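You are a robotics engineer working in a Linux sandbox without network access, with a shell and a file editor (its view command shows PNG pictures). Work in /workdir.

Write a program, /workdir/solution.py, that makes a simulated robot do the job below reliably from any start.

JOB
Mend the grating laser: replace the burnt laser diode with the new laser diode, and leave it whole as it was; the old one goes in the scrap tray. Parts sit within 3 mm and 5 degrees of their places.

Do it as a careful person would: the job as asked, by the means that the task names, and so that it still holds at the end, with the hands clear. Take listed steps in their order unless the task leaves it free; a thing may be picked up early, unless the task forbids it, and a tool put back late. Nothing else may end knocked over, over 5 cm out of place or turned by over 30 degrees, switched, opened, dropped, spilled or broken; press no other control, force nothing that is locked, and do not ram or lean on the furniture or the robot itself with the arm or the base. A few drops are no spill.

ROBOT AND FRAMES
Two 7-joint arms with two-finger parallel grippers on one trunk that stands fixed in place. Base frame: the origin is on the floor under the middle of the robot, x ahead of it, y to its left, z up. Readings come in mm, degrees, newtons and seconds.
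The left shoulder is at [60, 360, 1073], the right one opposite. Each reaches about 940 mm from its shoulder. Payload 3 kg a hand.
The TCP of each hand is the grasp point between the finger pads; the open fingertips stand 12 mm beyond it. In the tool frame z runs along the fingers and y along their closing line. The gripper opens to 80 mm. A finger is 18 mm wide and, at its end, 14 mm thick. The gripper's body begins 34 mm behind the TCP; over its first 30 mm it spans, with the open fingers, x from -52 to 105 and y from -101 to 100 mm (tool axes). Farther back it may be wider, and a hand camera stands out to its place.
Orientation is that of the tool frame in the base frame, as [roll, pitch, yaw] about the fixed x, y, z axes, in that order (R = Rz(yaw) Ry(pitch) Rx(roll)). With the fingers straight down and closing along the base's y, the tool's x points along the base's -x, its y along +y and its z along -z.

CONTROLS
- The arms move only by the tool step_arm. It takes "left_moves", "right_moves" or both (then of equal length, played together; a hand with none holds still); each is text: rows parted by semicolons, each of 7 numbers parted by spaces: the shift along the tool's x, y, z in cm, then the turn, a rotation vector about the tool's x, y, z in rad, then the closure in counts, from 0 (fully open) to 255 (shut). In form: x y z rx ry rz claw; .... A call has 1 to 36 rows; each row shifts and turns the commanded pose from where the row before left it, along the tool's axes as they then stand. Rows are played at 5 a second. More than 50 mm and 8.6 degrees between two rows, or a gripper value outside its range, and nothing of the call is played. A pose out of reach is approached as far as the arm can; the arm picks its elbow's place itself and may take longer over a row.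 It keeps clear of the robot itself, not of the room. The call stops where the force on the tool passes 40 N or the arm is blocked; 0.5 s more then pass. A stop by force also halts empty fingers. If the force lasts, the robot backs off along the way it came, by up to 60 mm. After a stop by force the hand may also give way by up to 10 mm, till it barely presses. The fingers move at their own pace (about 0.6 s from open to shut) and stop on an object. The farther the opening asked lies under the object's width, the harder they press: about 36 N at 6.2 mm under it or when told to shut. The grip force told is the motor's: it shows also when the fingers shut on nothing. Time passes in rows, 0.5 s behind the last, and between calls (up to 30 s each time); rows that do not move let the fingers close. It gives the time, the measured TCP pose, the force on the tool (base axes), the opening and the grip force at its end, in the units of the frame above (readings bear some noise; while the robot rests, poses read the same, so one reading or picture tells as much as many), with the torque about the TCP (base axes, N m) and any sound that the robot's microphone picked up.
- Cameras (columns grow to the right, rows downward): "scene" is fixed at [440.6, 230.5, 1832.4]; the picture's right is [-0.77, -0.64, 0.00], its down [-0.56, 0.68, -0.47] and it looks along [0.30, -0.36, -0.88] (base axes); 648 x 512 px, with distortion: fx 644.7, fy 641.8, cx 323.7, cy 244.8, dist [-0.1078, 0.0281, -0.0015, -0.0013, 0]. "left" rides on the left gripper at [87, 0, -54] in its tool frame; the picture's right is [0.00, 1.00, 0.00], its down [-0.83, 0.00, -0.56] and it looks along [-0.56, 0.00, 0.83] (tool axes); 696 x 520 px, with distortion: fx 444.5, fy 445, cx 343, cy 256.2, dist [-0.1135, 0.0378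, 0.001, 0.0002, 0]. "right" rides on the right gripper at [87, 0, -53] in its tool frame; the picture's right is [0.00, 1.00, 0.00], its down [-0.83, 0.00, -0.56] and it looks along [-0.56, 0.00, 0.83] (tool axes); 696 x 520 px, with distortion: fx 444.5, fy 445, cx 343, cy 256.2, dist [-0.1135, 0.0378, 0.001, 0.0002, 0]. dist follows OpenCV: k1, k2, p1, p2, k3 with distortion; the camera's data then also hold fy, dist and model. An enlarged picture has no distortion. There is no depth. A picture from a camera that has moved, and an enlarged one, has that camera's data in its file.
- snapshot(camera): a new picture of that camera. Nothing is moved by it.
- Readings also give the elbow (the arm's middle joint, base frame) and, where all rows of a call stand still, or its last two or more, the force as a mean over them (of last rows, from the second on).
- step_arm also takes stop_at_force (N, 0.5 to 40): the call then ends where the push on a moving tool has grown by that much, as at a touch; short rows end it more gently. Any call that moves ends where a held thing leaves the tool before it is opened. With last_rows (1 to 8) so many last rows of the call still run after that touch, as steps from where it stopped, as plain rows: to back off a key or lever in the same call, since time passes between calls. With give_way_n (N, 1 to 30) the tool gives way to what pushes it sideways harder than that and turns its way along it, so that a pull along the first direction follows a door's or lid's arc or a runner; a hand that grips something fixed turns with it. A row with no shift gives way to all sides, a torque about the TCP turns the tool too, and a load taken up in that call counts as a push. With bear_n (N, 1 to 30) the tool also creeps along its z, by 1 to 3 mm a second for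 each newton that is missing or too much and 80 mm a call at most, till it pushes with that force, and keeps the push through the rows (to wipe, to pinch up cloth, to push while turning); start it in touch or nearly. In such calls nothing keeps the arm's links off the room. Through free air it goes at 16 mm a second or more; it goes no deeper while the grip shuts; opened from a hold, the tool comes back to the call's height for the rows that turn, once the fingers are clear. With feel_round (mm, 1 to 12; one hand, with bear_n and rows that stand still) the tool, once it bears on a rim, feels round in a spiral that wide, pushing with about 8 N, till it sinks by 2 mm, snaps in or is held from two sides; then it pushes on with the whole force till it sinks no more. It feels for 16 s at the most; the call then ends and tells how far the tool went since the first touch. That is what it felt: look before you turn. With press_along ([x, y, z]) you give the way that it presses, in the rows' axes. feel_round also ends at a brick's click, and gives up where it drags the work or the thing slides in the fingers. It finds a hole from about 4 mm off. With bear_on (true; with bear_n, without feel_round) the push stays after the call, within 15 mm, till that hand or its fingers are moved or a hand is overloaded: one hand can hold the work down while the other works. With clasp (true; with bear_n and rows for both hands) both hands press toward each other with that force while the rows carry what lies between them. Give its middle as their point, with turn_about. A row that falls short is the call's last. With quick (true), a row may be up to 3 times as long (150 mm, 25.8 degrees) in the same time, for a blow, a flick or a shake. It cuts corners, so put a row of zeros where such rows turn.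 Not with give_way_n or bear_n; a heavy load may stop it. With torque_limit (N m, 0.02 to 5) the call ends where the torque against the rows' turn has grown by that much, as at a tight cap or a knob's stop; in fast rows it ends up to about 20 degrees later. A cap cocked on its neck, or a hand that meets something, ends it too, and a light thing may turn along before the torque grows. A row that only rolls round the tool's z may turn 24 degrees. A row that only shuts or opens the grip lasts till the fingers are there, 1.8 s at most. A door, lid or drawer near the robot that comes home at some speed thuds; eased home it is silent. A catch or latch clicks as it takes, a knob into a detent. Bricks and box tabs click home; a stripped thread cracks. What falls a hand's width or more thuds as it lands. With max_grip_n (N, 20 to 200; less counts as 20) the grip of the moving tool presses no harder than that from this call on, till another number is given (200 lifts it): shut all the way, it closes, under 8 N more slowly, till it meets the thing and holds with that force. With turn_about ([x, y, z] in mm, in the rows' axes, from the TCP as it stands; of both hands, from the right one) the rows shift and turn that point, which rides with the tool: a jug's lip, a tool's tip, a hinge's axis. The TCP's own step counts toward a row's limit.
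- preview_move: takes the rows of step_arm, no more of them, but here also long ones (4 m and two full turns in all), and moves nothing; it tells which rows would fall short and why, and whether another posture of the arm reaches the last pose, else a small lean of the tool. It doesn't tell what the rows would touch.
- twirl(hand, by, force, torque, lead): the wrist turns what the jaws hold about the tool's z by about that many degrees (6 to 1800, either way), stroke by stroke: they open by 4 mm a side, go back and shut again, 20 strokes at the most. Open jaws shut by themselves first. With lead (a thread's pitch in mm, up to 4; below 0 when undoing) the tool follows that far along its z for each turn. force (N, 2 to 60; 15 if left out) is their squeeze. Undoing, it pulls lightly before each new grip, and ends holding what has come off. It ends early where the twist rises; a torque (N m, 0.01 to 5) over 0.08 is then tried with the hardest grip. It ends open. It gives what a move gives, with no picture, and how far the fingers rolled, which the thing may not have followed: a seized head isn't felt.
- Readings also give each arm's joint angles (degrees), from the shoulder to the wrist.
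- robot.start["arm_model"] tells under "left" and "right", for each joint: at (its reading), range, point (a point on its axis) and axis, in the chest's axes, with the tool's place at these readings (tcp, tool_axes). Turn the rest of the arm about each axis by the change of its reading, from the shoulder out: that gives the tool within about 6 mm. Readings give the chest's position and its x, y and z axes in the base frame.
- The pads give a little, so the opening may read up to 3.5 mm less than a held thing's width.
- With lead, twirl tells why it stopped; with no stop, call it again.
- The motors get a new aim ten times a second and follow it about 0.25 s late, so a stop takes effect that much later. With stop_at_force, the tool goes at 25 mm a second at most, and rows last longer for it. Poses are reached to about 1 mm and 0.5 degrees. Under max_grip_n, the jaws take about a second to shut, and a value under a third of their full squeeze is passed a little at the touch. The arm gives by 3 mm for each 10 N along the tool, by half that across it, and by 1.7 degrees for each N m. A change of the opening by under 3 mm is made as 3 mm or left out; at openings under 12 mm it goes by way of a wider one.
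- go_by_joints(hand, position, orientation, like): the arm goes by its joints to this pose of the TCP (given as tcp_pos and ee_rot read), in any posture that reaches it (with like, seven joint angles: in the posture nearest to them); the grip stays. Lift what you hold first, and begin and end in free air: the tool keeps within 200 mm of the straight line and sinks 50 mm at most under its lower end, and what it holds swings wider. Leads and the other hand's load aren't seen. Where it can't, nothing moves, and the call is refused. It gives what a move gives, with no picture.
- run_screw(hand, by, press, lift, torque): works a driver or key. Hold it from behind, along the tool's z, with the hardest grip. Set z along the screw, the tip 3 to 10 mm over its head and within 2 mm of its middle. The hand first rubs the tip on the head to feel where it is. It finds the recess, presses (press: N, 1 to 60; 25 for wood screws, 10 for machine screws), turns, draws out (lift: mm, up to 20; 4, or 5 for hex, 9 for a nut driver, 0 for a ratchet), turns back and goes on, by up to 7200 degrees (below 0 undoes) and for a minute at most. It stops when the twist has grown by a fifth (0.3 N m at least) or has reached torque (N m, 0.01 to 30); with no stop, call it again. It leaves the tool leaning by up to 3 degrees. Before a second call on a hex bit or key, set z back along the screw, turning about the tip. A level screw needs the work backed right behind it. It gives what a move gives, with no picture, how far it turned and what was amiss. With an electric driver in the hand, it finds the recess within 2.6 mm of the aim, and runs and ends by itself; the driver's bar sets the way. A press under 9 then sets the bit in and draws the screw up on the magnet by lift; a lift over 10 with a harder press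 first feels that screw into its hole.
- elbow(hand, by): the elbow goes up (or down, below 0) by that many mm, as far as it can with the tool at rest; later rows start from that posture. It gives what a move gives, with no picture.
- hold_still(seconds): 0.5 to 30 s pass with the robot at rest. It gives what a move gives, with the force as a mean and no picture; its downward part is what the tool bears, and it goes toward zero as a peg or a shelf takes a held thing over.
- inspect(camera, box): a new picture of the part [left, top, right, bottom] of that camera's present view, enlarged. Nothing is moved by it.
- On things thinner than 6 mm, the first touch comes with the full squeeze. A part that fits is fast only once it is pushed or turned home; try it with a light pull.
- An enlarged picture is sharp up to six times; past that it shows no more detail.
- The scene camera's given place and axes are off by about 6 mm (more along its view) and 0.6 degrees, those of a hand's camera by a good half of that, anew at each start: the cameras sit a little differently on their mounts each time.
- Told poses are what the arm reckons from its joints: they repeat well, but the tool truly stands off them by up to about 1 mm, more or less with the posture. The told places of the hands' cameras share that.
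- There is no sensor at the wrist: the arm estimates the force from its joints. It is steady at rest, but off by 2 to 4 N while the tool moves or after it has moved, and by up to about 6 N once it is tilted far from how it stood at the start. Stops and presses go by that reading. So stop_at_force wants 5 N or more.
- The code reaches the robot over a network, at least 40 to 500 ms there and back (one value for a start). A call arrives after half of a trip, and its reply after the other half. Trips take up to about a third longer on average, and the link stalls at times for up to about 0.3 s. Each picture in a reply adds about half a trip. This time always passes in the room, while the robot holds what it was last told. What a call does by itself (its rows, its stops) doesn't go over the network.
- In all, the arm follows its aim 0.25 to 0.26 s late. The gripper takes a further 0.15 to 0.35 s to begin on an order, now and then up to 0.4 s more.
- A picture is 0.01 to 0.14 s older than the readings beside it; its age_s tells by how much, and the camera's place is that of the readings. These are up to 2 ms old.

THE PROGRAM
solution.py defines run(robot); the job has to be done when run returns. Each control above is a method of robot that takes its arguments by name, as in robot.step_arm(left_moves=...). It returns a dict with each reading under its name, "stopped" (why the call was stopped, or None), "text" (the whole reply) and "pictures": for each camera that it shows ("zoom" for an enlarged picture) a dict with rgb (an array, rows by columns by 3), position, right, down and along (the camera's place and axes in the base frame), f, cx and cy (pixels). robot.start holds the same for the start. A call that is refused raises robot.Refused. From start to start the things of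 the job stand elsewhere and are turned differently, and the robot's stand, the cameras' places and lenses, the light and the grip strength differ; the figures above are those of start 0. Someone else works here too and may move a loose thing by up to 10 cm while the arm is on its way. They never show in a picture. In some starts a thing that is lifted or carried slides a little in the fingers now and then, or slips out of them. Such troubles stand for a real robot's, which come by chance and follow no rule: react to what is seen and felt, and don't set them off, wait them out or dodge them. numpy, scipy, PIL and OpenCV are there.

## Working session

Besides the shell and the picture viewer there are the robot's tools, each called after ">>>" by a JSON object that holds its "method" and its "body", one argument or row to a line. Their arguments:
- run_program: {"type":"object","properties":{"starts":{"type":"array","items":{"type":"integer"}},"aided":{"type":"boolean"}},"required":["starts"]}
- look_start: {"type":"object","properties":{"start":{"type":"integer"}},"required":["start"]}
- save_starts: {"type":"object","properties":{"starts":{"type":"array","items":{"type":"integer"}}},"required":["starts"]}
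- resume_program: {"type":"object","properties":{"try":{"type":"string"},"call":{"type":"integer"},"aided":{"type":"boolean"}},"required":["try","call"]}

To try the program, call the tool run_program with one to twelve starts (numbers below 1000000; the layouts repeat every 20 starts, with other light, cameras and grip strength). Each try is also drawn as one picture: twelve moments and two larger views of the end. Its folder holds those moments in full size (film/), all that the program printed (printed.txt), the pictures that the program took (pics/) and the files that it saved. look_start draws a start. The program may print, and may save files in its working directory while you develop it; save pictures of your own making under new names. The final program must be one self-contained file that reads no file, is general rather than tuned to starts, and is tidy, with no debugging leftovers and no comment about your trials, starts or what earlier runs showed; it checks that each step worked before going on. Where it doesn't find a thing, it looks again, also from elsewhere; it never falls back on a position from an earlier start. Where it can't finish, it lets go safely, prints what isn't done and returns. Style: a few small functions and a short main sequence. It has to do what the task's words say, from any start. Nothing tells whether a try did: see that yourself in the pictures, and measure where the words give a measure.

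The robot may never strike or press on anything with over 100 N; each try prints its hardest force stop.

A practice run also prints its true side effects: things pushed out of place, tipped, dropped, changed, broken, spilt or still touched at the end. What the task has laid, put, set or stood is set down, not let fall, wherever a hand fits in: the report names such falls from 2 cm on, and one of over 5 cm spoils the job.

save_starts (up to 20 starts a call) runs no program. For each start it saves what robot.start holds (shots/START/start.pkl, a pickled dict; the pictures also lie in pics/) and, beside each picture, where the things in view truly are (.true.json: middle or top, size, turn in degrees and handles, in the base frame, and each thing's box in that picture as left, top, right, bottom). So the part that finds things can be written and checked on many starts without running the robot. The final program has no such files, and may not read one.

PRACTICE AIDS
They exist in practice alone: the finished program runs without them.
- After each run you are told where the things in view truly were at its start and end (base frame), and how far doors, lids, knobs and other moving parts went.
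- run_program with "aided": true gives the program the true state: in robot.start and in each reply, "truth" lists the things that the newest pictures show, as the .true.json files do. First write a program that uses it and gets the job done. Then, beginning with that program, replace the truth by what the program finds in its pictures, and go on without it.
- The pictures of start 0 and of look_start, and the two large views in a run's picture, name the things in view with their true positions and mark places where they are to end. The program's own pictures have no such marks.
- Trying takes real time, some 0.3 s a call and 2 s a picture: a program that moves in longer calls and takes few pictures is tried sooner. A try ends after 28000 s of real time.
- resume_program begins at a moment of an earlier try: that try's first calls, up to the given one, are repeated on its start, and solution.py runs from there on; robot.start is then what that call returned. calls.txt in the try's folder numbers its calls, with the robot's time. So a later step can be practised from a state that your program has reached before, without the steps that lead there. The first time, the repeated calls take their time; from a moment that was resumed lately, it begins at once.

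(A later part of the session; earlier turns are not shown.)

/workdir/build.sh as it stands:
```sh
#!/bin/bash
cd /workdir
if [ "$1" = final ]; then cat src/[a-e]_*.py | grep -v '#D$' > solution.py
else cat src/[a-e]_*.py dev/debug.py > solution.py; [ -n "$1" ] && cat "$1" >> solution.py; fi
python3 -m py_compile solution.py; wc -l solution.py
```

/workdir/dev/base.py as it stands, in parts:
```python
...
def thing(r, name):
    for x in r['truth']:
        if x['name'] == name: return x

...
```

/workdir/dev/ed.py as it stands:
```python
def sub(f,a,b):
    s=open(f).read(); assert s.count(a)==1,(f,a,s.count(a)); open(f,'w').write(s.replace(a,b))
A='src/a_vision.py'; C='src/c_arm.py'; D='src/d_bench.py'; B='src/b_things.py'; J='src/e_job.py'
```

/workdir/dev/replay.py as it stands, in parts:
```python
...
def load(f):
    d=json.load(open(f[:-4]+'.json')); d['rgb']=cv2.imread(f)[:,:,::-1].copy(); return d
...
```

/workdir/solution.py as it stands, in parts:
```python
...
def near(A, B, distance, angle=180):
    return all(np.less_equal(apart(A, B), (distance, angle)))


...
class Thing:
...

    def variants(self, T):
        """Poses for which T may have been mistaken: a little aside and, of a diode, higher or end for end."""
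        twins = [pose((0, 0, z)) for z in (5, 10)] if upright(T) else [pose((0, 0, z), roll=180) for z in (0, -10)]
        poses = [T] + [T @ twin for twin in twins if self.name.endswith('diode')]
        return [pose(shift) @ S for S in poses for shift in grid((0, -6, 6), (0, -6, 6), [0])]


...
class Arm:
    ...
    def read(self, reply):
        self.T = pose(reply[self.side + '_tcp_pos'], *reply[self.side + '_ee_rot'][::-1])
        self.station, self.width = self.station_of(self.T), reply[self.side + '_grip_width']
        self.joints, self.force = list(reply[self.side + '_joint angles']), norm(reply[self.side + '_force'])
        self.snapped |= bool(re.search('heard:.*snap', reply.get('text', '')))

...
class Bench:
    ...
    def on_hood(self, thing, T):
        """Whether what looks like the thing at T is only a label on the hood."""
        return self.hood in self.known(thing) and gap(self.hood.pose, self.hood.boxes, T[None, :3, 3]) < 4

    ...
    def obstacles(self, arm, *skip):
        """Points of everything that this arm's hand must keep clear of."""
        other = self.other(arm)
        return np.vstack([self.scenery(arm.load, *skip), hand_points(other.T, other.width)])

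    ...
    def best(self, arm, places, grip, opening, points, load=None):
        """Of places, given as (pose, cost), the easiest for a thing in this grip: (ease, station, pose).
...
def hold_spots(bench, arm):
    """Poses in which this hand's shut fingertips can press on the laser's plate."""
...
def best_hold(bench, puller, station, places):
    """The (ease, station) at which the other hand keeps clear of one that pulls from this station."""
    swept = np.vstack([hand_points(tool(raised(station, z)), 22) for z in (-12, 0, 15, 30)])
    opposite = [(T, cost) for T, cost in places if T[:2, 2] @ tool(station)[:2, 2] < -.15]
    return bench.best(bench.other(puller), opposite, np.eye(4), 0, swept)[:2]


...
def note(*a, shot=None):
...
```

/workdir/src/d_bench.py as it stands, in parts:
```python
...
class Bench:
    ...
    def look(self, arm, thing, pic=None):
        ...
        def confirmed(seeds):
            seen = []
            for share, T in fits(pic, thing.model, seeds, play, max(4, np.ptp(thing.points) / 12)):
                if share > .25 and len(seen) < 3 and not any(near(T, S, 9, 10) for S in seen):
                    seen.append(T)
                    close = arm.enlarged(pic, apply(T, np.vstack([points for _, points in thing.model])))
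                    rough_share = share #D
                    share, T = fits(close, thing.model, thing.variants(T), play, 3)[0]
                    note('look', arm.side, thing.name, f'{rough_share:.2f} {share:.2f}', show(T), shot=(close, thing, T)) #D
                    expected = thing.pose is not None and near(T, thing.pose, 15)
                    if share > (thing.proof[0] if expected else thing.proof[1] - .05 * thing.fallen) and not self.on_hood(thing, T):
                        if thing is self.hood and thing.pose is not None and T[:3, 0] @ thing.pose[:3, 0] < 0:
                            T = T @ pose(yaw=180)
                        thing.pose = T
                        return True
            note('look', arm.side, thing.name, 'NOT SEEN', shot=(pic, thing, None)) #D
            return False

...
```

```bash
cd /workdir && cat src/e_*.py; cat dev/debug.py
```

```text
# ---------------------------------------------------------------- grips and places

def grip_on(rest, tips, opening, cost):
    """The grip (pose, opening, cost) that a hand gets on a thing at `rest` with its fingertips at `tips`."""
    return inv(on_tips(np.array(tips, float), opening)) @ rest, opening, cost


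def secure(grip):
    """Whether enough of a diode's body lies well inside the pads."""
    x, _, z = apply(grip[0], grid([0], [0], range(-12, 13))).T
    return np.sum((np.abs(x) < 6.5) & (z < 8.6)) > 4


# The hood is taken by the sides of its handle or, failing that, by the ends.
HOOD_GRIPS = [grip_on(np.eye(4), (0, 0, 60, yaw, lean, 0), 32, abs(lean) / 20)
              for yaw, lean in product((0, 180), (-50, -40, -30, -15, 0, 10, 20))]
HOOD_GRIPS += [grip_on(np.eye(4), (0, 0, 60, yaw, lean, 0), 66, 6 + abs(lean) / 20)
               for yaw, lean in product((90, 270), (-55, -45, -30, -15, 0, 15, 30, 45))]
# Slanted grips serve both a lying and an upright diode; flat ones take a lying diode by its sides or its ends.
SLANTED_GRIPS = [grip_on(LYING, (5, 0, .5, 0, -lean, 0), 25, abs(lean - 46) / 4) for lean in (40, 46, 52)]
FLAT_GRIPS = [grip_on(LYING, (x, y, .5, yaw, lean, tilt), 25, (abs(x) + abs(tilt)) / 3 + abs(y) + abs(lean) / 20)
              for x, (y, tilt), yaw, lean in product((0, -7, 7, -12, 12), ((0, 0), (-2.5, 0), (2.5, 0), (0, -8), (0, 8)),
                                                     (0, 180), (-45, -30, -15, 0, 15, 26))]
FLAT_GRIPS += [grip_on(LYING, (-5, y, z, yaw, lean, 0), 44, 2 + abs(y) / 3 + z / 2 + abs(lean) / 20)
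               for y, z, yaw, lean in product((0, -5, 5), (.5, 3), (90, 270), (-45, -35, -27, -20, -12, 0, 15, 26))]
FLAT_GRIPS = list(filter(secure, FLAT_GRIPS))
HOLD_SPOTS = [(-57, 0), (-54, -25), (-6, -31), (8, -23), (4, 26)]  # on the plate, in the laser's frame


def hood_spots(bench):
    x, y = bench.laser.pose[:2, 3]
    spots = bench.bare_spots(x + np.arange(-45, 16, 15), y + np.outer((-1, 1), (210, 230, 250)).ravel(), (55, 75), 6)
    return [(T @ pose(yaw=heading(bench.hood.pose) + yaw), cost + abs(yaw) / 20) for T, cost in spots for yaw in (0, -25, 25)]


def diode_spots(bench):
    """Bare places beside the tray."""
    x, y = bench.tray.pose[:2, 3]
    spots = bench.bare_spots(x + np.arange(-45, 16, 20), y + np.arange(-240, 241, 30), (35, 35), 10)
    return [place for T, cost in spots for place in all_round(T @ LYING, cost)]


def regrip_spots(bench):
    """Those of the bare places from which the new diode can be taken in a slanted grip."""
    grip, opening, _ = SLANTED_GRIPS[1]
    around = [(arm, bench.obstacles(arm, bench.new)) for arm in bench.arms]
    rated = [(T, max(bench.best(arm, [(T, cost)], grip, opening, points)[0] for arm, points in around))
             for T, cost in diode_spots(bench)]
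    good = min(8, max(ease for _, ease in rated))
    return [(T, max(0, good - ease)) for T, ease in rated if ease > good - 6]


def tray_spots(bench):
    return [place for x, (pitch, z) in product((0, -12, 12), ((90, 8), (65, 14)))
            for place in all_round(bench.tray.pose @ pose((x, 0, TRAY_FLOOR + z), 0, pitch), (90 - pitch) / 6)]


def socket_spots(bench):
    return all_round(bench.laser.pose @ SOCKET)


def hold_spots(bench, arm):
    """Poses in which this hand's shut fingertips can press on the laser's plate."""
    points, places = bench.scenery(), []
    for (x, y), yaw, lean, tilt in product(HOLD_SPOTS, range(0, 360, 10), (-55, -40, 30, 43), (0, -14, 14)):
        T = bench.laser.pose @ on_tips(np.array([x, y, PLATE, yaw, lean, tilt], float), 0)
        towards = (bench.burnt.pose - T)[:2, 3]
        ease = bench.best(arm, [(T, 0)], np.eye(4), 0, points)[0]
        if ease > 3:
            cost = (abs(y) + max(x, 0) + 3 * abs(tilt)) / 12 + 8 - ease / 2 - 4 * T[:2, 2] @ towards / norm(towards)
            places.append((T, cost))
    return sorted(places, key=lambda place: place[1])


def best_hold(bench, puller, station, places):
    """The (ease, station) at which the other hand keeps clear of one that pulls from this station."""
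    swept = np.vstack([hand_points(tool(raised(station, z)), 22) for z in (-12, 0, 15, 30)])
    opposite = [(T, cost) for T, cost in places if T[:2, 2] @ tool(station)[:2, 2] < -.15]
    return bench.best(bench.other(puller), opposite, np.eye(4), 0, swept)[:2]


# ---------------------------------------------------------------- handling

def approach(bench, thing, *wishes):
    """Bring a hand over the thing as last seen from close by; None where no grip suits."""
    arm = None
    for _ in range(5):
        way = bench.plan(thing, *wishes)
        if not way or (way[0] is arm and arm.over(way[3])):
            return way
        arm, _, _, station = way
        bench.make_way(arm)
        bench.travel(arm, raised(station, 60), 80)
        if not bench.look_round(arm, thing):
            break
    bench.tried.append((arm, station))
    raise Trouble(f'the {thing.name} is not where it was seen')


def take(bench, thing, grips, goals, least=-9, aid=None):
    """Close a hand on the thing in a grip that suits one of the goals; give the arm, or None."""
    way = approach(bench, thing, grips, goals, least, aid)
    if not way:
        return None
    arm, grip, opening, station = way
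    arm.set_opening(opening)
    arm.move(raised(station, 45), raised(station, 24))
    short = arm.touch(station)
    if short < 3.5:
        arm.set_opening(0)
    note('take', thing.name, f'short {short:.1f} width {arm.width}') #D
    if short >= 3.5 or not 10 < arm.width < opening - 4:
        bench.tried.append((arm, station))
        arm.release()
        raise Trouble(f'the fingers missed the {thing.name}')
    thing.fallen = False
    arm.load, arm.grip = thing, pose((station - arm.station)[:3] @ arm.T[:3, :3] * (1, 0, 1)) @ grip
    return arm


def carry(bench, arm, goals, above):
    """Bring the load over the easiest goal, see how it sits in the hand, and give that goal."""
    for _ in range(3):
        grip = arm.grip
        ease, station, goal = bench.best(arm, goals, grip, arm.width + 9, bench.obstacles(arm), arm.load)
        note('carry', arm.load.name, f'{ease:.1f}', station) #D
        if goal is None:
            raise Trouble(f'there is no room to put the {arm.load.name}')
        bench.travel(arm, raised(station, above))
        arm.measure_grip()
        if near(grip, arm.grip, 8, 6):
            return goal
    raise Trouble(f'the {arm.load.name} keeps sliding in the fingers')


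def carry_to(bench, arm, target, goals_of, above):
    """Carry the load over a goal on the target, and give that goal as seen from there."""
    for _ in range(3):
        before, goal = target.pose, carry(bench, arm, goals_of(bench), above)
        if not bench.look(arm, target):
            break
        if near(before, target.pose, 10, 10):
            return target.pose @ inv(before) @ goal
    raise Trouble(f'the {target.name} is not where it was')


def lay(arm, goal):
    """Set the load down on the goal beneath it and let go."""
    station = arm.station_of(goal @ inv(arm.grip))
    arm.move(raised(station, 22))
    short = arm.touch(raised(station, -10), 6) - 10
    note('lay', arm.load.name, f'short {short:.1f}') #D
    if abs(short) > 7:
        raise Trouble(f'the {arm.load.name} finds no footing there')
    arm.release()


def pull_out(bench, arm):
    """Draw the diode out of its socket while the other hand holds the laser down."""
    helper, station = bench.other(arm), arm.station
    ease, hold = best_hold(bench, arm, station, hold_spots(bench, helper))
    if hold is None:
        raise Trouble('there is no room to hold the laser down')
    above = raised(hold, 12)
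    behind = above - np.append(50 * tool(hold)[:3, 2], [0, 0, 0])
    bench.travel(helper, behind, 0)
    try:
        bumped = helper.follow([above], 4, stop_at_force=9)['stopped']
        short = 99 if bumped else helper.touch(raised(hold, -10)) - 10
        note('hold', helper.side, f'{ease:.1f}', hold, f'short {short:.1f}') #D
        if not -5 < short < 6:
            bench.tried.append((arm, station))
            raise Trouble('the fingertips missed the laser')
        helper.press(26, bear_on=True)
        try:
            arm.lift(30, 2.5)
            if arm.force > 13:
                arm.follow([station], 2.5)
                raise Trouble('the burnt diode sits fast')
        finally:
            helper.ease_off()
    finally:
        helper.move(*([] if helper.station[2] > above[2] else [above]), behind, step=8)
        bench.make_way(arm)


def sink(arm, seat, above, rim):
    """Lower the load into its seat, feeling for it where it stops higher than `rim`; give the seat's station."""
    station = arm.station_of(seat @ inv(arm.grip))
    arm.move(raised(station, above))
    short = arm.touch(raised(station, -6), 6) - 6
    note('sink', arm.load.name, f'short {short:.1f}', arm.station - station) #D
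    if rim < short < 13:
        arm.press(10, feel_round=4)
        arm.ease_off()
        note('felt', arm.station - station) #D
    return station


def push_home(arm, station):
    """Stand the diode upright over its socket and push, rocking it until it snaps in or withstands a light pull."""
    arm.snapped = False
    for rock in (0, -1.5, 1.5):
        if not arm.snapped and arm.station[2] - station[2] < 8.5:
            arm.move(np.array([*(station[:2] + rock * tool(station)[:2, 2]), arm.station[2], *station[3:]]))
            arm.press(27)
            note('pushed', arm.snapped, arm.station - station) #D
    arm.ease_off()
    if not (arm.snapped or arm.follow([raised(arm.station, 12)], 2, stop_at_force=8)['stopped']):
        raise Trouble('the new diode does not go in')


def regroup(bench):
    """Set down whatever is held, unless it sits fast, and go back to the lookouts."""
    for arm in bench.arms:
        if arm.load and not arm.follow([raised(arm.station, 20)], 2, stop_at_force=7)['stopped']:
            try:
                bench.make_way(arm)
                lay(arm, carry(bench, arm, hood_spots(bench) if arm.load is bench.hood else diode_spots(bench), 30))
            except Trouble:
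                if arm.load:
                    arm.touch(raised(arm.station, bench.height - arm.station[2]), 6)
        if arm.load:
            arm.release()
    bench.park()


# ---------------------------------------------------------------- the job

def survey(bench):
    """finding the laser and the scrap tray"""
    for arm in bench.arms:
        bench.park(arm)
        if not arm.calibrate():
            bench.make_way(arm)
            bench.travel(arm, bench.post(arm, 'overhead'), 80)
            arm.calibrate()
    bench.search(bench.hood)
    bench.laser.pose = level(bench.hood.pose) @ inv(COVER)
    bench.centre = bench.laser.pose[:3, 3] - (50, 0, 0)
    cells = bench.centre + grid(range(-300, 300, 6), range(-500, 500, 6), [12])
    for arm in bench.arms:
        bench.park(arm)
        pic = arm.picture()
        smooth = cv2.GaussianBlur(pic.tone, (0, 0), 1.5)
        bench.views.append((pic, norm(cv2.morphologyEx(smooth, cv2.MORPH_GRADIENT, np.ones((3, 3))), axis=2)))
        bench.clutter = np.vstack([bench.clutter, cells[pic.at(pic.mask('blue'), cells) > 0] + (0, 0, 12)])
        for thing in (bench.tray, bench.holder, bench.new):
            if thing.pose is None:
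                bench.look(arm, thing, pic)
    if bench.tray.pose is None:
        bench.search(bench.tray)


def watch_laser(bench):
    """The laser's pose, always seen in the same way so that the errors of two looks cancel."""
    bench.laser.pose[2, 3] = bench.height
    bench.watcher = bench.search(bench.laser, [bench.watcher, bench.other(bench.watcher)])
    return bench.laser.pose


def take_hood(bench, goals):
    arm = take(bench, bench.hood, HOOD_GRIPS, goals)
    if not arm:
        raise Trouble('the hood is out of reach')
    return arm


def put_hood_aside(bench):
    """Lay the hood on a bare place, unless it already stands clear of the laser."""
    if near(bench.hood.pose, bench.laser.pose, 150) or not upright(bench.hood.pose):
        arm = take_hood(bench, hood_spots(bench))
        arm.measure_grip()
        if bench.home is None:
            bench.home = level(arm.T @ arm.grip)
            bench.laser.pose = bench.home @ inv(COVER)
        arm.lift(12, 3)
        arm.lift(48)
        lay(arm, carry(bench, arm, hood_spots(bench), 30))


def open_laser(bench):
    """taking the hood off"""
    undisturbed = bench.home is None
    bench.search(bench.hood)
    put_hood_aside(bench)
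    seen = watch_laser(bench)
    if undisturbed and near(seen @ COVER, bench.home, 12):
        bench.seat = inv(seen) @ bench.home
    bench.burnt.pose = seen @ SOCKET
    note('seat', show(inv(seen) @ bench.home)) #D


def in_tray(bench, diode):
    return (np.abs(apply(inv(bench.tray.pose), diode.pose[:3, 3])) < (42, 32, 24)).all()


def in_socket(bench, diode):
    if diode.pose is not None: note('in socket', diode.name, apply(inv(bench.laser.pose @ SOCKET), diode.pose[:3, 3])) #D
    return diode.pose is not None and upright(diode.pose) and near(diode.pose, bench.laser.pose @ SOCKET, 13)


def find_with_laser(bench, diode):
    """Look for the laser and for a diode, which goes along with it while in the socket."""
    riding = in_socket(bench, diode)
    arm = bench.search(bench.laser)
    if riding:
        diode.pose = bench.laser.pose @ SOCKET
    bench.search(diode, [arm, bench.other(arm)])


def take_burnt_diode(bench):
    if not in_socket(bench, bench.burnt):
        return take(bench, bench.burnt, SLANTED_GRIPS + FLAT_GRIPS, tray_spots(bench))
    places = {arm: hold_spots(bench, bench.other(arm)) for arm in bench.arms}
    arm = take(bench, bench.burnt, SLANTED_GRIPS, tray_spots(bench), -9,
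               lambda arm, station: best_hold(bench, arm, station, places[arm])[0])
    if arm:
        pull_out(bench, arm)
    return arm


def scrap_burnt_diode(bench):
    """putting the burnt diode in the scrap tray"""
    diode, tray = bench.burnt, bench.tray
    bench.search(tray)
    find_with_laser(bench, diode)
    if in_tray(bench, diode):
        return
    arm = take_burnt_diode(bench)
    if not arm:
        raise Trouble('the burnt diode is out of reach')
    lay(arm, carry_to(bench, arm, tray, tray_spots, 40))
    if not (bench.look(arm, tray) and bench.look(arm, diode) and in_tray(bench, diode)):
        raise Trouble('the burnt diode is not seen in the tray')


def take_new_diode(bench):
    """Take the new diode in a slanted grip, laying it on a better place first where need be."""
    arm = take(bench, bench.new, SLANTED_GRIPS, socket_spots(bench), 4)
    if arm:
        return arm
    bench.peer(bench.new)
    spots = regrip_spots(bench)
    arm = take(bench, bench.new, FLAT_GRIPS, spots)
    if arm:
        arm.lift(20)
        lay(arm, carry(bench, arm, spots, 30))
        return take(bench, bench.new, SLANTED_GRIPS, socket_spots(bench))


def fit_new_diode(bench):
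    """fitting the new diode"""
    diode, laser = bench.new, bench.laser
    find_with_laser(bench, diode)
    arm = take_new_diode(bench)
    if not arm:
        raise Trouble('the new diode is out of reach')
    if in_socket(bench, diode):
        push_home(arm, arm.station)
    else:
        arm.lift(20)
        push_home(arm, sink(arm, carry_to(bench, arm, laser, socket_spots, 45), 16, 7.5))
    arm.release()
    if bench.look_round(arm, diode):
        home = in_socket(bench, diode) and (diode.pose - laser.pose @ SOCKET)[2, 3] < 3
    else:
        home = arm.snapped
    if not home:
        raise Trouble('the new diode is not home')


def hood_seat(bench):
    """Where the hood belongs: at the first try, where it was, shifted as the laser has been since;
    after any mishap, where a close look shows the laser."""
    seen, seat, bench.seat = watch_laser(bench), bench.seat, None
    if seat is None:
        bench.peer(bench.laser)
        seen, seat = bench.laser.pose, turned(COVER, 180 * (seen[:3, 0] @ bench.home[:3, 0] < 0))
    return pose([*(seen @ seat)[:2, 3], bench.home[2, 3]], heading(seen @ seat))


def close_laser(bench):
    """putting the hood back"""
    hood = bench.hood
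    bench.search(hood)
    put_hood_aside(bench)
    seat = hood_seat(bench)
    arm = take_hood(bench, [(seat, 0)])
    arm.lift(20)
    station = sink(arm, carry(bench, arm, [(seat, 0)], 62), 58, 2)
    if abs(arm.station[2] - station[2]) > 3.5:
        raise Trouble('the hood does not go down')
    arm.release()
    seen = bench.look(arm, hood)
    note('closed', show(inv(seat) @ hood.pose)) #D
    if not (seen and near(hood.pose, seat, 8, 4) and upright(hood.pose, 1.8) and hood.pose[2, 3] - seat[2, 3] < 3):
        hood.fallen = True
        raise Trouble('the hood sits askew')


def persist(robot, bench, step):
    """Do a step, beginning it anew from a fresh look after each mishap."""
    for attempt in range(6):
        try:
            if attempt:
                regroup(bench)
            note('STEP', step.__name__, attempt) #D
            step(bench)
            return True
        except (Trouble, robot.Refused) as trouble:
            note('TROUBLE', trouble) #D
            print(f'{step.__name__}: {trouble}'[:150])
    return False


def run(robot):
    bench = Bench(robot)
    steps = [survey, open_laser, scrap_burnt_diode, fit_new_diode, close_laser]
    while steps and persist(robot, bench, steps[0]):
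        steps.pop(0)
    persist(robot, bench, regroup)
    print('Not done: ' + ', '.join(step.__doc__ for step in steps) if steps else 'The laser is mended.')


# ================= dev only
import pickle, traceback, time
np.set_printoptions(precision=1, suppress=True, linewidth=220)
_LOG, _TRUTH, _SHOTS, _N = [], {}, [], [0]
_out = open('debug.txt', 'w')
_NAMES = {'hood': 'laser hood', 'laser': 'grating laser', 'scrap tray': 'scrap tray', 'diode holder': 'diode holder', 'new diode': 'new laser diode', 'burnt diode': 'burnt laser diode'}
def show(T):
    return f'{T[:3, 3]} yaw {np.degrees(np.arctan2(-T[0, 1], T[1, 1])):.1f} z {np.round(T[:3, 2], 3).tolist()}'
def note(*a, shot=None):
    extra = ''
    if shot:
        pic, thing, T = shot
        t = _TRUTH.get(_NAMES[thing.name])
        if t and T is not None:
            mid = {'hood': [0, 0, 38.5], 'laser': [0, 0, 25], 'scrap tray': [0, 0, 11], 'diode holder': [0, 0, 9]}.get(thing.name, [0, 0, -5])
            extra = f'  ERR {apply(T, mid) - t["centre"]} tyaw {t["yaw"]} tilt {t["tilt"]}'
        im = np.clip(pic.rgb[:, :, ::-1] * 1.2, 0, 255).astype(np.uint8).copy()
        if T is not None:
            for c, own, n in outline(pic, thing.model, T):
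                for q in pic.project(apply(T, own)): cv2.circle(im, tuple(np.round(q).astype(int)), 1, (0, 255, 0), -1)
        name = f'shot{len(_SHOTS):03d}'
        cv2.putText(im, ' '.join(map(str, a))[:44], (5, 510), 0, .8, (255, 255, 0), 2)
        cv2.imwrite(name + '.jpg', im); extra += ' ' + name
        _SHOTS.append(dict(call=_N[0], data=pic.data, white=pic.white, offset=pic.offset, name=thing.name, T=T, truth=t, note=str(a)))
    print(f'[{_N[0]}]', *a, extra, file=_out, flush=True)
_init = Picture.__init__
def _keep(self, data, white=None, offset=(0, 0, 0)):
    _init(self, data, white, offset); self.data, self.offset = data, offset
Picture.__init__ = _keep
class _Spy:
    def __init__(s, robot): s.robot, s.start, s.Refused = robot, robot.start, robot.Refused
    def __getattr__(s, name):
        def call(**k):
            r = getattr(s.robot, name)(**k); _N[0] += 1
            for x in r.get('truth') or []: _TRUTH[x['name']] = x
            if name == 'step_arm':
                h = 'left' if 'left_moves' in k else 'right'
                more = [x for x in r['text'].split('\n') if x.startswith('heard')]
                print(f'    <{_N[0]}> {h[0]} t {r["t"]} n {k[h + "_moves"].count(";") + 1}', np.array(r[h + '_tcp_pos']), np.array(r[h + '_ee_rot']), 'F', np.array(r[h + '_force']), 'w', r[h + '_grip_width'], 'J', np.round(r[h + '_joint angles']).astype(int),
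                      {a: b for a, b in k.items() if 'moves' not in a and a != 'press_along'} or '', r['stopped'] or '', *more, file=_out, flush=True)
            if name == 'preview_move' and 'every row is in reach' not in r['text']: note('PREVIEW', r['text'][:400])
            return r
        return call
_run = run
def run(robot):
    try: _run(_Spy(robot))
    except Exception as e:
        print(traceback.format_exc(), file=_out, flush=True); print('CRASH', repr(e)[:200])
    finally: pickle.dump(_SHOTS, open('shots.pkl', 'wb'))
```

```bash
cd /workdir && cat > /tmp/p.py <<'EOF'
exec(open('dev/ed.py').read())
sub(D, """                    expected = thing.pose is not None and near(T, thing.pose, 15)
                    if share > (thing.proof[0] if expected else thing.proof[1] - .05 * thing.fallen) and not self.on_hood(thing, T):
""", """                    if share > thing.proof_at(T) and not self.on_hood(thing, T):
""")
sub(B, """    def variants(self, T):
""", """    def proof_at(self, T):
        if self.fallen:
            return self.proof[1] - .05
        return self.proof[self.pose is None or not near(T, self.pose, 15)]

    def variants(self, T):
""")
sub(J, """        ease, station, goal = bench.best(arm, goals, grip, arm.width + 9, bench.obstacles(arm), arm.load)
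        note('carry', arm.load.name, f'{ease:.1f}', station) #D
""", """        _, station, goal = bench.best(arm, goals, grip, arm.width + 9, bench.obstacles(arm), arm.load)
        note('carry', arm.load.name, f'{_:.1f}', station) #D
""")
sub(J, """    ease, hold = best_hold(bench, arm, station, hold_spots(bench, helper))
""", """    _, hold = best_hold(bench, arm, station, hold_spots(bench, helper))
""")
sub(J, """note('hold', helper.side, f'{ease:.1f}', hold""", """note('hold', helper.side, f'{_:.1f}', hold""")
EOF
python3 /tmp/p.py && ./build.sh final && awk 'length>130{print FILENAME": "FNR": "length}' solution.py; grep -n "note(\|show(\|#D" solution.py; python3 -m pyflakes solution.py 2>&1 | head; cp -r src /tmp/src_029
```

```text
1174 solution.py
python3.13: No module named pyflakes
```

>>> {"method": "run_program", "body": {
  "starts": [78,60,61,62,63,64,65,66,67,68]
}}

```text
start 78: the program ran to its end; ended at 350 s after 173 calls; force stops 0; side effects: none; picture: runs/029_start78/film.png
truly, at the start (base frame, mm): grating laser middle [795.0, -117.0, 895.0], turned -144.0 degrees; laser hood middle [794.0, -116.0, 932.0], turned -144.0 degrees; new laser diode middle [641.0, -77.0, 878.0], turned 119.0 degrees; ecdl scrap top [640.0, -163.0, 874.0], turned 84.0 degrees; scrap tray middle [640.0, -163.0, 881.0], turned 84.0 degrees; ball driver middle [697.0, 163.0, 881.0], turned 80.0 degrees; diode holder middle [640.0, -32.0, 879.0], turned -90.0 degrees; white lint-free cloth middle [782.0, -348.0, 871.0], its own corners [[665.0, -479.0, 874.0], [904.0, -467.0, 871.0], [894.0, -225.0, 871.0], [655.0, -237.0, 871.0]], 100% lying open
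truly, at the end (base frame, mm): grating laser middle [795.0, -117.0, 895.0], turned -144.0 degrees; laser hood middle [794.0, -116.0, 932.0], turned -144.0 degrees; new laser diode middle [820.0, -99.0, 924.0], turned -176.0 degrees; burnt laser diode middle [645.0, -158.0, 882.0], turned 91.0 degrees; ecdl scrap top [640.0, -163.0, 874.0], turned 84.0 degrees; scrap tray middle [640.0, -163.0, 881.0], turned 84.0 degrees; white lint-free cloth middle [782.0, -348.0, 871.0], its own corners [[665.0, -479.0, 874.0], [904.0, -467.0, 871.0], [894.0, -225.0, 871.0], [655.0, -237.0, 871.0]], 100% lying open
truly, parts that move: top tool cabinet drawer slides from 0 (shut) to 445 (open) mm: 0 at the start, 0 to 0 on the way, 0 at the end; second tool cabinet drawer slides from 0 (shut) to 445 (open) mm: 0 at the start, 0 to 0 on the way, 0 at the end; third tool cabinet drawer slides from 0 (shut) to 445 (open) mm: 0 at the start, 0 to 0 on the way, 0 at the end
fit_new_diode: the right hand did not get through: stopped in row 14 (right hand): the held thing left the tool; the commanded pose is now the measure
fit_new_diode: the new diode left the fingers
The laser is mended.

start 60: the program ran to its end; ended at 408 s after 182 calls; force stops 0; side effects: none; picture: runs/029_start60/film.png
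truly, at the start (base frame, mm): grating laser middle [753.0, 29.0, 895.0], turned -72.0 degrees; laser hood middle [752.0, 28.0, 932.0], turned -72.0 degrees; new laser diode middle [842.0, 77.0, 878.0], turned 173.0 degrees; ecdl scrap top [635.0, -4.0, 874.0], turned 178.0 degrees; ball driver middle [697.0, 313.0, 881.0], turned 80.0 degrees; diode holder middle [640.0, 118.0, 879.0], turned -90.0 degrees; scrap tray middle [635.0, -4.0, 881.0], turned 178.0 degrees; white lint-free cloth middle [782.0, -198.0, 871.0], its own corners [[665.0, -329.0, 874.0], [904.0, -317.0, 871.0], [894.0, -75.0, 871.0], [655.0, -87.0, 871.0]], 100% lying open
truly, at the end (base frame, mm): grating laser middle [753.0, 29.0, 895.0], turned -72.0 degrees; laser hood middle [752.0, 29.0, 932.0], turned -72.0 degrees; new laser diode middle [744.0, 58.0, 924.0], turned 147.0 degrees; burnt laser diode middle [636.0, -4.0, 882.0], turned 137.0 degrees; ecdl scrap top [635.0, -4.0, 874.0], turned 178.0 degrees; scrap tray middle [635.0, -4.0, 881.0], turned 178.0 degrees; white lint-free cloth middle [782.0, -198.0, 871.0], its own corners [[665.0, -329.0, 874.0], [904.0, -317.0, 871.0], [894.0, -75.0, 871.0], [655.0, -87.0, 871.0]], 100% lying open; ball driver middle [697.0, 313.0, 881.0], turned 80.0 degrees
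truly, parts that move: top tool cabinet drawer slides from 0 (shut) to 445 (open) mm: 0 at the start, 0 to 0 on the way, 0 at the end; second tool cabinet drawer slides from 0 (shut) to 445 (open) mm: 0 at the start, 0 to 0 on the way, 0 at the end; third tool cabinet drawer slides from 0 (shut) to 445 (open) mm: 0 at the start, 0 to 0 on the way, 0 at the end
The laser is mended.

start 61: the program ran to its end; ended at 339 s after 183 calls; force stops 0; side effects: none; picture: runs/029_start61/film.png
truly, at the start (base frame, mm): grating laser middle [744.0, -77.0, 895.0], turned -87.0 degrees; laser hood middle [743.0, -77.0, 932.0], turned -87.0 degrees; new laser diode middle [659.0, -1.0, 878.0], turned 53.0 degrees; ecdl scrap top [577.0, -73.0, 874.0], turned 170.0 degrees; ball driver middle [647.0, 213.0, 881.0], turned 80.0 degrees; diode holder middle [590.0, 18.0, 879.0], turned -90.0 degrees; scrap tray middle [577.0, -73.0, 881.0], turned 170.0 degrees; white lint-free cloth middle [732.0, -298.0, 871.0], its own corners [[615.0, -429.0, 874.0], [854.0, -417.0, 871.0], [844.0, -175.0, 871.0], [605.0, -187.0, 871.0]], 100% lying open
truly, at the end (base frame, mm): grating laser middle [744.0, -77.0, 895.0], turned -87.0 degrees; laser hood middle [743.0, -77.0, 932.0], turned -87.0 degrees; new laser diode middle [743.0, -47.0, 924.0], turned -156.0 degrees; burnt laser diode middle [578.0, -71.0, 882.0], turned 176.0 degrees; ecdl scrap top [577.0, -73.0, 874.0], turned 170.0 degrees; scrap tray middle [577.0, -73.0, 881.0], turned 170.0 degrees; white lint-free cloth middle [732.0, -298.0, 871.0], its own corners [[615.0, -429.0, 874.0], [854.0, -417.0, 871.0], [844.0, -175.0, 871.0], [605.0, -187.0, 871.0]], 100% lying open
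truly, parts that move: top tool cabinet drawer slides from 0 (shut) to 445 (open) mm: 0 at the start, 0 to 0 on the way, 0 at the end; second tool cabinet drawer slides from 0 (shut) to 445 (open) mm: 0 at the start, 0 to 0 on the way, 0 at the end; top optics cabinet drawer slides from 0 (shut) to 445 (open) mm: 0 at the start, 0 to 0 on the way, 0 at the end; third tool cabinet drawer slides from 0 (shut) to 445 (open) mm: 0 at the start, 0 to 0 on the way, 0 at the end
close_laser: the hood left the fingers
The laser is mended.

start 62: the program ran to its end; ended at 349 s after 151 calls; force stops 0; side effects: ecdl diode on the floor; picture: runs/029_start62/film.png
truly, at the start (base frame, mm): grating laser middle [765.0, -111.0, 895.0], turned -121.0 degrees; laser hood middle [764.0, -111.0, 932.0], turned -121.0 degrees; new laser diode middle [675.0, -48.0, 878.0], turned -6.0 degrees; ecdl scrap top [591.0, -135.0, 874.0], turned -90.0 degrees; ball driver middle [647.0, 163.0, 881.0], turned 80.0 degrees; scrap tray middle [591.0, -135.0, 881.0], turned -90.0 degrees; diode holder middle [590.0, -32.0, 879.0], turned -90.0 degrees; cap middle [970.0, 150.0, 999.0], turned 0.0 degrees; white lint-free cloth middle [732.0, -348.0, 871.0], its own corners [[615.0, -479.0, 874.0], [854.0, -467.0, 871.0], [844.0, -225.0, 871.0], [605.0, -237.0, 871.0]], 100% lying open; lab bottle middle [970.0, 150.0, 938.0], turned 0.0 degrees
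truly, at the end (base frame, mm): grating laser middle [765.0, -111.0, 895.0], turned -121.0 degrees; laser hood middle [778.0, -320.0, 909.0], turned -121.0 degrees; burnt laser diode middle [597.0, -132.0, 882.0], turned 96.0 degrees; ecdl scrap top [591.0, -135.0, 874.0], turned -90.0 degrees; scrap tray middle [591.0, -135.0, 881.0], turned -90.0 degrees; white lint-free cloth middle [732.0, -348.0, 870.0], its own corners [[615.0, -479.0, 874.0], [854.0, -467.0, 871.0], [844.0, -225.0, 871.0], [605.0, -237.0, 871.0]], 100% lying open
truly, parts that move: top tool cabinet drawer slides from 0 (shut) to 445 (open) mm: 0 at the start, 0 to 0 on the way, 0 at the end; second tool cabinet drawer slides from 0 (shut) to 445 (open) mm: 0 at the start, 0 to 0 on the way, 0 at the end; top optics cabinet drawer slides from 0 (shut) to 445 (open) mm: 0 at the start, 0 to 0 on the way, 0 at the end
fit_new_diode: the right hand did not get through: stopped in row 5 (right hand): the held thing left the tool; the commanded pose is now the measured
fit_new_diode: the new diode left the fingers
fit_new_diode: the new diode is out of reach
fit_new_diode: the new diode is out of reach
fit_new_diode: the new diode is out of reach
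fit_new_diode: the new diode is out of reach
Not done: fitting the new diode, putting the hood back

start 63: the program ran to its end; ended at 313 s after 149 calls; force stops 0; side effects: none; picture: runs/029_start63/film.png
truly, at the start (base frame, mm): grating laser middle [777.0, 24.0, 895.0], turned -77.0 degrees; laser hood middle [775.0, 23.0, 932.0], turned -77.0 degrees; new laser diode middle [577.0, 81.0, 878.0], turned -61.0 degrees; ecdl scrap top [641.0, 15.0, 874.0], turned -90.0 degrees; white lint-free cloth middle [782.0, -198.0, 871.0], its own corners [[665.0, -329.0, 874.0], [904.0, -317.0, 871.0], [894.0, -75.0, 871.0], [655.0, -87.0, 871.0]], 100% lying open; ball driver middle [697.0, 313.0, 881.0], turned 80.0 degrees; diode holder middle [640.0, 118.0, 879.0], turned -90.0 degrees; scrap tray middle [641.0, 15.0, 881.0], turned -90.0 degrees; top tool cabinet drawer middle [782.0, -140.0, 744.0], slid to 0.0 (shut 0.0, open 445.0); laser leaflet middle [1017.0, -179.0, 1003.0], turned -91.0 degrees
truly, at the end (base frame, mm): grating laser middle [776.0, 24.0, 895.0], turned -77.0 degrees; laser hood middle [775.0, 23.0, 932.0], turned -77.0 degrees; new laser diode middle [770.0, 53.0, 924.0], turned 50.0 degrees; burnt laser diode middle [646.0, 18.0, 882.0], turned -85.0 degrees; ecdl scrap top [641.0, 15.0, 874.0], turned -90.0 degrees; scrap tray middle [641.0, 15.0, 881.0], turned -90.0 degrees; white lint-free cloth middle [782.0, -198.0, 871.0], its own corners [[665.0, -329.0, 874.0], [904.0, -317.0, 871.0], [894.0, -75.0, 871.0], [655.0, -87.0, 871.0]], 100% lying open; ball driver middle [697.0, 313.0, 881.0], turned 80.0 degrees
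truly, parts that move: top tool cabinet drawer slides from 0 (shut) to 445 (open) mm: 0 at the start, 0 to 0 on the way, 0 at the end; second tool cabinet drawer slides from 0 (shut) to 445 (open) mm: 0 at the start, 0 to 0 on the way, 0 at the end
The laser is mended.

start 64: the program ran to its end; ended at 366 s after 164 calls; force stops 0; side effects: none; picture: runs/029_start64/film.png
truly, at the start (base frame, mm): grating laser middle [736.0, -23.0, 895.0], turned -115.0 degrees; laser hood middle [735.0, -22.0, 932.0], turned -115.0 degrees; new laser diode middle [675.0, 95.0, 878.0], turned -52.0 degrees; ecdl scrap top [565.0, -18.0, 874.0], turned -32.0 degrees; ball driver middle [647.0, 263.0, 881.0], turned 80.0 degrees; diode holder middle [590.0, 68.0, 879.0], turned -90.0 degrees; scrap tray middle [565.0, -18.0, 881.0], turned -32.0 degrees; white lint-free cloth middle [732.0, -248.0, 871.0], its own corners [[615.0, -379.0, 874.0], [854.0, -367.0, 871.0], [844.0, -125.0, 871.0], [605.0, -137.0, 871.0]], 100% lying open; cap middle [970.0, 250.0, 999.0], turned 0.0 degrees; lab bottle middle [970.0, 250.0, 938.0], turned 0.0 degrees
truly, at the end (base frame, mm): grating laser middle [736.0, -23.0, 895.0], turned -115.0 degrees; laser hood middle [736.0, -22.0, 932.0], turned -115.0 degrees; new laser diode middle [749.0, 4.0, 924.0], turned 66.0 degrees; burnt laser diode middle [565.0, -12.0, 882.0], turned 154.0 degrees; ecdl scrap top [565.0, -18.0, 874.0], turned -32.0 degrees; scrap tray middle [565.0, -18.0, 881.0], turned -32.0 degrees; white lint-free cloth middle [731.0, -248.0, 871.0], its own corners [[615.0, -379.0, 874.0], [853.0, -367.0, 871.0], [843.0, -126.0, 871.0], [605.0, -138.0, 871.0]], 100% lying open
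truly, parts that move: top tool cabinet drawer slides from 0 (shut) to 445 (open) mm: 0 at the start, 0 to 0 on the way, 0 at the end; second tool cabinet drawer slides from 0 (shut) to 445 (open) mm: 0 at the start, 0 to 0 on the way, 0 at the end; top optics cabinet drawer slides from 0 (shut) to 445 (open) mm: 0 at the start, 0 to 0 on the way, 0 at the end; second optics cabinet drawer slides from 0 (shut) to 445 (open) mm: 0 at the start, 0 to 0 on the way, 0 at the end
The laser is mended.

start 65: the program ran to its end; ended at 357 s after 167 calls; force stops 0; side effects: none; picture: runs/029_start65/film.png
truly, at the start (base frame, mm): grating laser middle [741.0, -136.0, 895.0], turned -79.0 degrees; laser hood middle [739.0, -137.0, 932.0], turned -79.0 degrees; new laser diode middle [670.0, -4.0, 878.0], turned 98.0 degrees; ecdl scrap top [611.0, -111.0, 874.0], turned 2.0 degrees; ball driver middle [647.0, 163.0, 881.0], turned 80.0 degrees; diode holder middle [618.0, -34.0, 879.0], turned -80.0 degrees; scrap tray middle [611.0, -111.0, 881.0], turned 2.0 degrees; white lint-free cloth middle [732.0, -348.0, 871.0], its own corners [[615.0, -479.0, 874.0], [854.0, -467.0, 871.0], [844.0, -225.0, 871.0], [605.0, -237.0, 871.0]], 100% lying open
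truly, at the end (base frame, mm): grating laser middle [741.0, -136.0, 895.0], turned -79.0 degrees; laser hood middle [739.0, -137.0, 932.0], turned -79.0 degrees; new laser diode middle [735.0, -106.0, 924.0], turned -152.0 degrees; burnt laser diode middle [611.0, -111.0, 882.0], turned -40.0 degrees; ecdl scrap top [611.0, -111.0, 874.0], turned 2.0 degrees; white lint-free cloth middle [732.0, -348.0, 871.0], its own corners [[615.0, -479.0, 874.0], [854.0, -467.0, 871.0], [844.0, -225.0, 871.0], [605.0, -237.0, 871.0]], 100% lying open; scrap tray middle [611.0, -111.0, 881.0], turned 2.0 degrees
truly, parts that move: top tool cabinet drawer slides from 0 (shut) to 445 (open) mm: 0 at the start, 0 to 0 on the way, 0 at the end; second tool cabinet drawer slides from 0 (shut) to 445 (open) mm: 0 at the start, 0 to 0 on the way, 0 at the end; top optics cabinet drawer slides from 0 (shut) to 445 (open) mm: 0 at the start, 0 to 0 on the way, 0 at the end; third tool cabinet drawer slides from 0 (shut) to 445 (open) mm: 0 at the start, 0 to 0 on the way, 0 at the end
The laser is mended.

start 66: the program ran to its end; ended at 324 s after 172 calls; force stops 0; side effects: none; picture: runs/029_start66/film.png
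truly, at the start (base frame, mm): grating laser middle [776.0, -84.0, 895.0], turned -95.0 degrees; laser hood middle [774.0, -84.0, 932.0], turned -95.0 degrees; new laser diode middle [797.0, 20.0, 878.0], turned 91.0 degrees; ecdl scrap top [624.0, -74.0, 874.0], turned 52.0 degrees; ball driver middle [647.0, 213.0, 881.0], turned 80.0 degrees; diode holder middle [590.0, 18.0, 879.0], turned -90.0 degrees; scrap tray middle [624.0, -74.0, 881.0], turned 52.0 degrees; white lint-free cloth middle [732.0, -298.0, 871.0], its own corners [[615.0, -429.0, 874.0], [854.0, -417.0, 871.0], [844.0, -175.0, 871.0], [605.0, -187.0, 871.0]], 100% lying open
truly, at the end (base frame, mm): grating laser middle [776.0, -84.0, 895.0], turned -95.0 degrees; laser hood middle [774.0, -84.0, 932.0], turned -95.0 degrees; new laser diode middle [778.0, -54.0, 924.0], turned 75.0 degrees; burnt laser diode middle [631.0, -73.0, 882.0], turned -122.0 degrees; ecdl scrap top [624.0, -74.0, 874.0], turned 52.0 degrees; white lint-free cloth middle [732.0, -298.0, 871.0], its own corners [[615.0, -429.0, 874.0], [854.0, -417.0, 871.0], [844.0, -175.0, 871.0], [605.0, -187.0, 871.0]], 100% lying open; scrap tray middle [624.0, -74.0, 881.0], turned 52.0 degrees
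truly, parts that move: top tool cabinet drawer slides from 0 (shut) to 445 (open) mm: 0 at the start, 0 to 0 on the way, 0 at the end; second tool cabinet drawer slides from 0 (shut) to 445 (open) mm: 0 at the start, 0 to 0 on the way, 0 at the end; top optics cabinet drawer slides from 0 (shut) to 445 (open) mm: 0 at the start, 0 to 0 on the way, 0 at the end; second optics cabinet drawer slides from 0 (shut) to 445 (open) mm: 0 at the start, 0 to 0 on the way, 0 at the end
The laser is mended.

start 67: the program ran to its end; ended at 343 s after 177 calls; force stops 0; side effects: none; picture: runs/029_start67/film.png
truly, at the start (base frame, mm): grating laser middle [799.0, -126.0, 895.0], turned -86.0 degrees; laser hood middle [797.0, -126.0, 932.0], turned -86.0 degrees; new laser diode middle [892.0, -66.0, 878.0], turned 29.0 degrees; ecdl scrap top [660.0, -131.0, 874.0], turned 92.0 degrees; ball driver middle [747.0, 163.0, 881.0], turned 80.0 degrees; scrap tray middle [660.0, -131.0, 881.0], turned 92.0 degrees; diode holder middle [690.0, -32.0, 879.0], turned -90.0 degrees; white lint-free cloth middle [832.0, -348.0, 871.0], its own corners [[715.0, -479.0, 874.0], [954.0, -467.0, 871.0], [944.0, -225.0, 871.0], [705.0, -237.0, 871.0]], 100% lying open
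truly, at the end (base frame, mm): grating laser middle [799.0, -126.0, 895.0], turned -86.0 degrees; laser hood middle [797.0, -126.0, 932.0], turned -87.0 degrees; new laser diode middle [797.0, -97.0, 924.0], turned 39.0 degrees; burnt laser diode middle [665.0, -129.0, 882.0], turned -94.0 degrees; ecdl scrap top [660.0, -131.0, 874.0], turned 92.0 degrees; scrap tray middle [660.0, -131.0, 881.0], turned 92.0 degrees; white lint-free cloth middle [832.0, -348.0, 871.0], its own corners [[715.0, -479.0, 874.0], [954.0, -467.0, 871.0], [944.0, -225.0, 871.0], [705.0, -237.0, 871.0]], 100% lying open
truly, parts that move: top tool cabinet drawer slides from 0 (shut) to 445 (open) mm: 0 at the start, 0 to 0 on the way, 0 at the end; second tool cabinet drawer slides from 0 (shut) to 445 (open) mm: 0 at the start, 0 to 0 on the way, 0 at the end; third tool cabinet drawer slides from 0 (shut) to 445 (open) mm: 0 at the start, 0 to 0 on the way, 0 at the end; top optics cabinet drawer slides from 0 (shut) to 445 (open) mm: 0 at the start, 0 to 0 on the way, 0 at the end; second optics cabinet drawer slides from 0 (shut) to 445 (open) mm: 0 at the start, 0 to 0 on the way, 0 at the end
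The laser is mended.

start 68: the program ran to its end; ended at 359 s after 168 calls; force stops 0; side effects: none; picture: runs/029_start68/film.png
truly, at the start (base frame, mm): grating laser middle [758.0, 10.0, 895.0], turned -92.0 degrees; laser hood middle [757.0, 10.0, 932.0], turned -92.0 degrees; new laser diode middle [768.0, 155.0, 878.0], turned 73.0 degrees; ecdl scrap top [641.0, 15.0, 874.0], turned -90.0 degrees; ball driver middle [697.0, 313.0, 881.0], turned 80.0 degrees; diode holder middle [640.0, 118.0, 879.0], turned -90.0 degrees; scrap tray middle [641.0, 15.0, 881.0], turned -90.0 degrees; white lint-free cloth middle [782.0, -198.0, 871.0], its own corners [[665.0, -329.0, 874.0], [904.0, -317.0, 871.0], [894.0, -75.0, 871.0], [655.0, -87.0, 871.0]], 100% lying open; cap middle [1020.0, 300.0, 999.0], turned 0.0 degrees
truly, at the end (base frame, mm): grating laser middle [758.0, 10.0, 895.0], turned -92.0 degrees; laser hood middle [756.0, 10.0, 932.0], turned -92.0 degrees; new laser diode middle [759.0, 40.0, 924.0], turned 74.0 degrees; burnt laser diode middle [646.0, 18.0, 882.0], turned -84.0 degrees; ecdl scrap top [641.0, 15.0, 874.0], turned -90.0 degrees; scrap tray middle [641.0, 15.0, 881.0], turned -90.0 degrees; white lint-free cloth middle [782.0, -198.0, 871.0], its own corners [[665.0, -329.0, 874.0], [904.0, -317.0, 871.0], [894.0, -75.0, 871.0], [655.0, -87.0, 871.0]], 100% lying open; ball driver middle [697.0, 313.0, 881.0], turned 80.0 degrees
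truly, parts that move: top tool cabinet drawer slides from 0 (shut) to 445 (open) mm: 0 at the start, 0 to 0 on the way, 0 at the end; second tool cabinet drawer slides from 0 (shut) to 445 (open) mm: 0 at the start, 0 to 0 on the way, 0 at the end; top optics cabinet drawer slides from 0 (shut) to 445 (open) mm: 0 at the start, 0 to 0 on the way, 0 at the end; second optics cabinet drawer slides from 0 (shut) to 445 (open) mm: 0 at the start, 0 to 0 on the way, 0 at the end
The laser is mended.
```

```bash
cd /workdir && ls runs/029_start62 runs/029_start62/film | head -40; ls runs/029_start62/pics | wc -l; cut -c1-200 runs/029_start62/calls.txt | sed -n 95,151p
```

```text
runs/029_start62:
calls.txt
film
film.png
pics
printed.txt
solution.py

runs/029_start62/film:
00_0s.png
01_17s.png
02_36s.png
03_61s.png
04_86s.png
05_106s.png
06_132s.png
07_160s.png
08_199s.png
09_253s.png
10_308s.png
11_349s.png
154
95 193.0 s inspect
96 195.6 s inspect
97 198.6 s preview_move
98 198.8 s preview_move
99 205.3 s step_arm
100 205.4 s snapshot
101 206.6 s inspect
102 210.7 s preview_move
103 212.1 s step_arm
104 213.6 s step_arm
105 216.5 s step_arm
106 218.3 s step_arm
107 220.1 s step_arm
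108 221.6 s step_arm
109 224.5 s step_arm
110 225.9 s step_arm
111 231.9 s step_arm
112 232.1 s snapshot
113 232.6 s inspect
114 233.3 s snapshot
115 236.1 s inspect
116 237.2 s inspect
117 238.6 s inspect
118 244.5 s step_arm
119 244.9 s snapshot
120 246.7 s inspect
121 248.0 s inspect
122 253.3 s step_arm
123 258.0 s step_arm
124 258.2 s snapshot
125 265.3 s inspect
126 266.6 s inspect
127 273.4 s step_arm
128 273.6 s snapshot
129 274.4 s inspect
130 275.3 s snapshot
131 279.8 s inspect
132 285.4 s step_arm
133 285.6 s snapshot
134 290.7 s inspect
135 297.4 s step_arm
136 297.6 s snapshot
137 298.4 s inspect
138 299.3 s snapshot
139 302.2 s inspect
140 307.8 s step_arm
141 308.1 s snapshot
142 315.4 s inspect
143 322.5 s step_arm
144 322.7 s snapshot
145 323.3 s inspect
146 324.2 s snapshot
147 328.1 s inspect
148 334.1 s step_arm
149 334.3 s snapshot
150 341.5 s inspect
151 348.8 s step_arm
```

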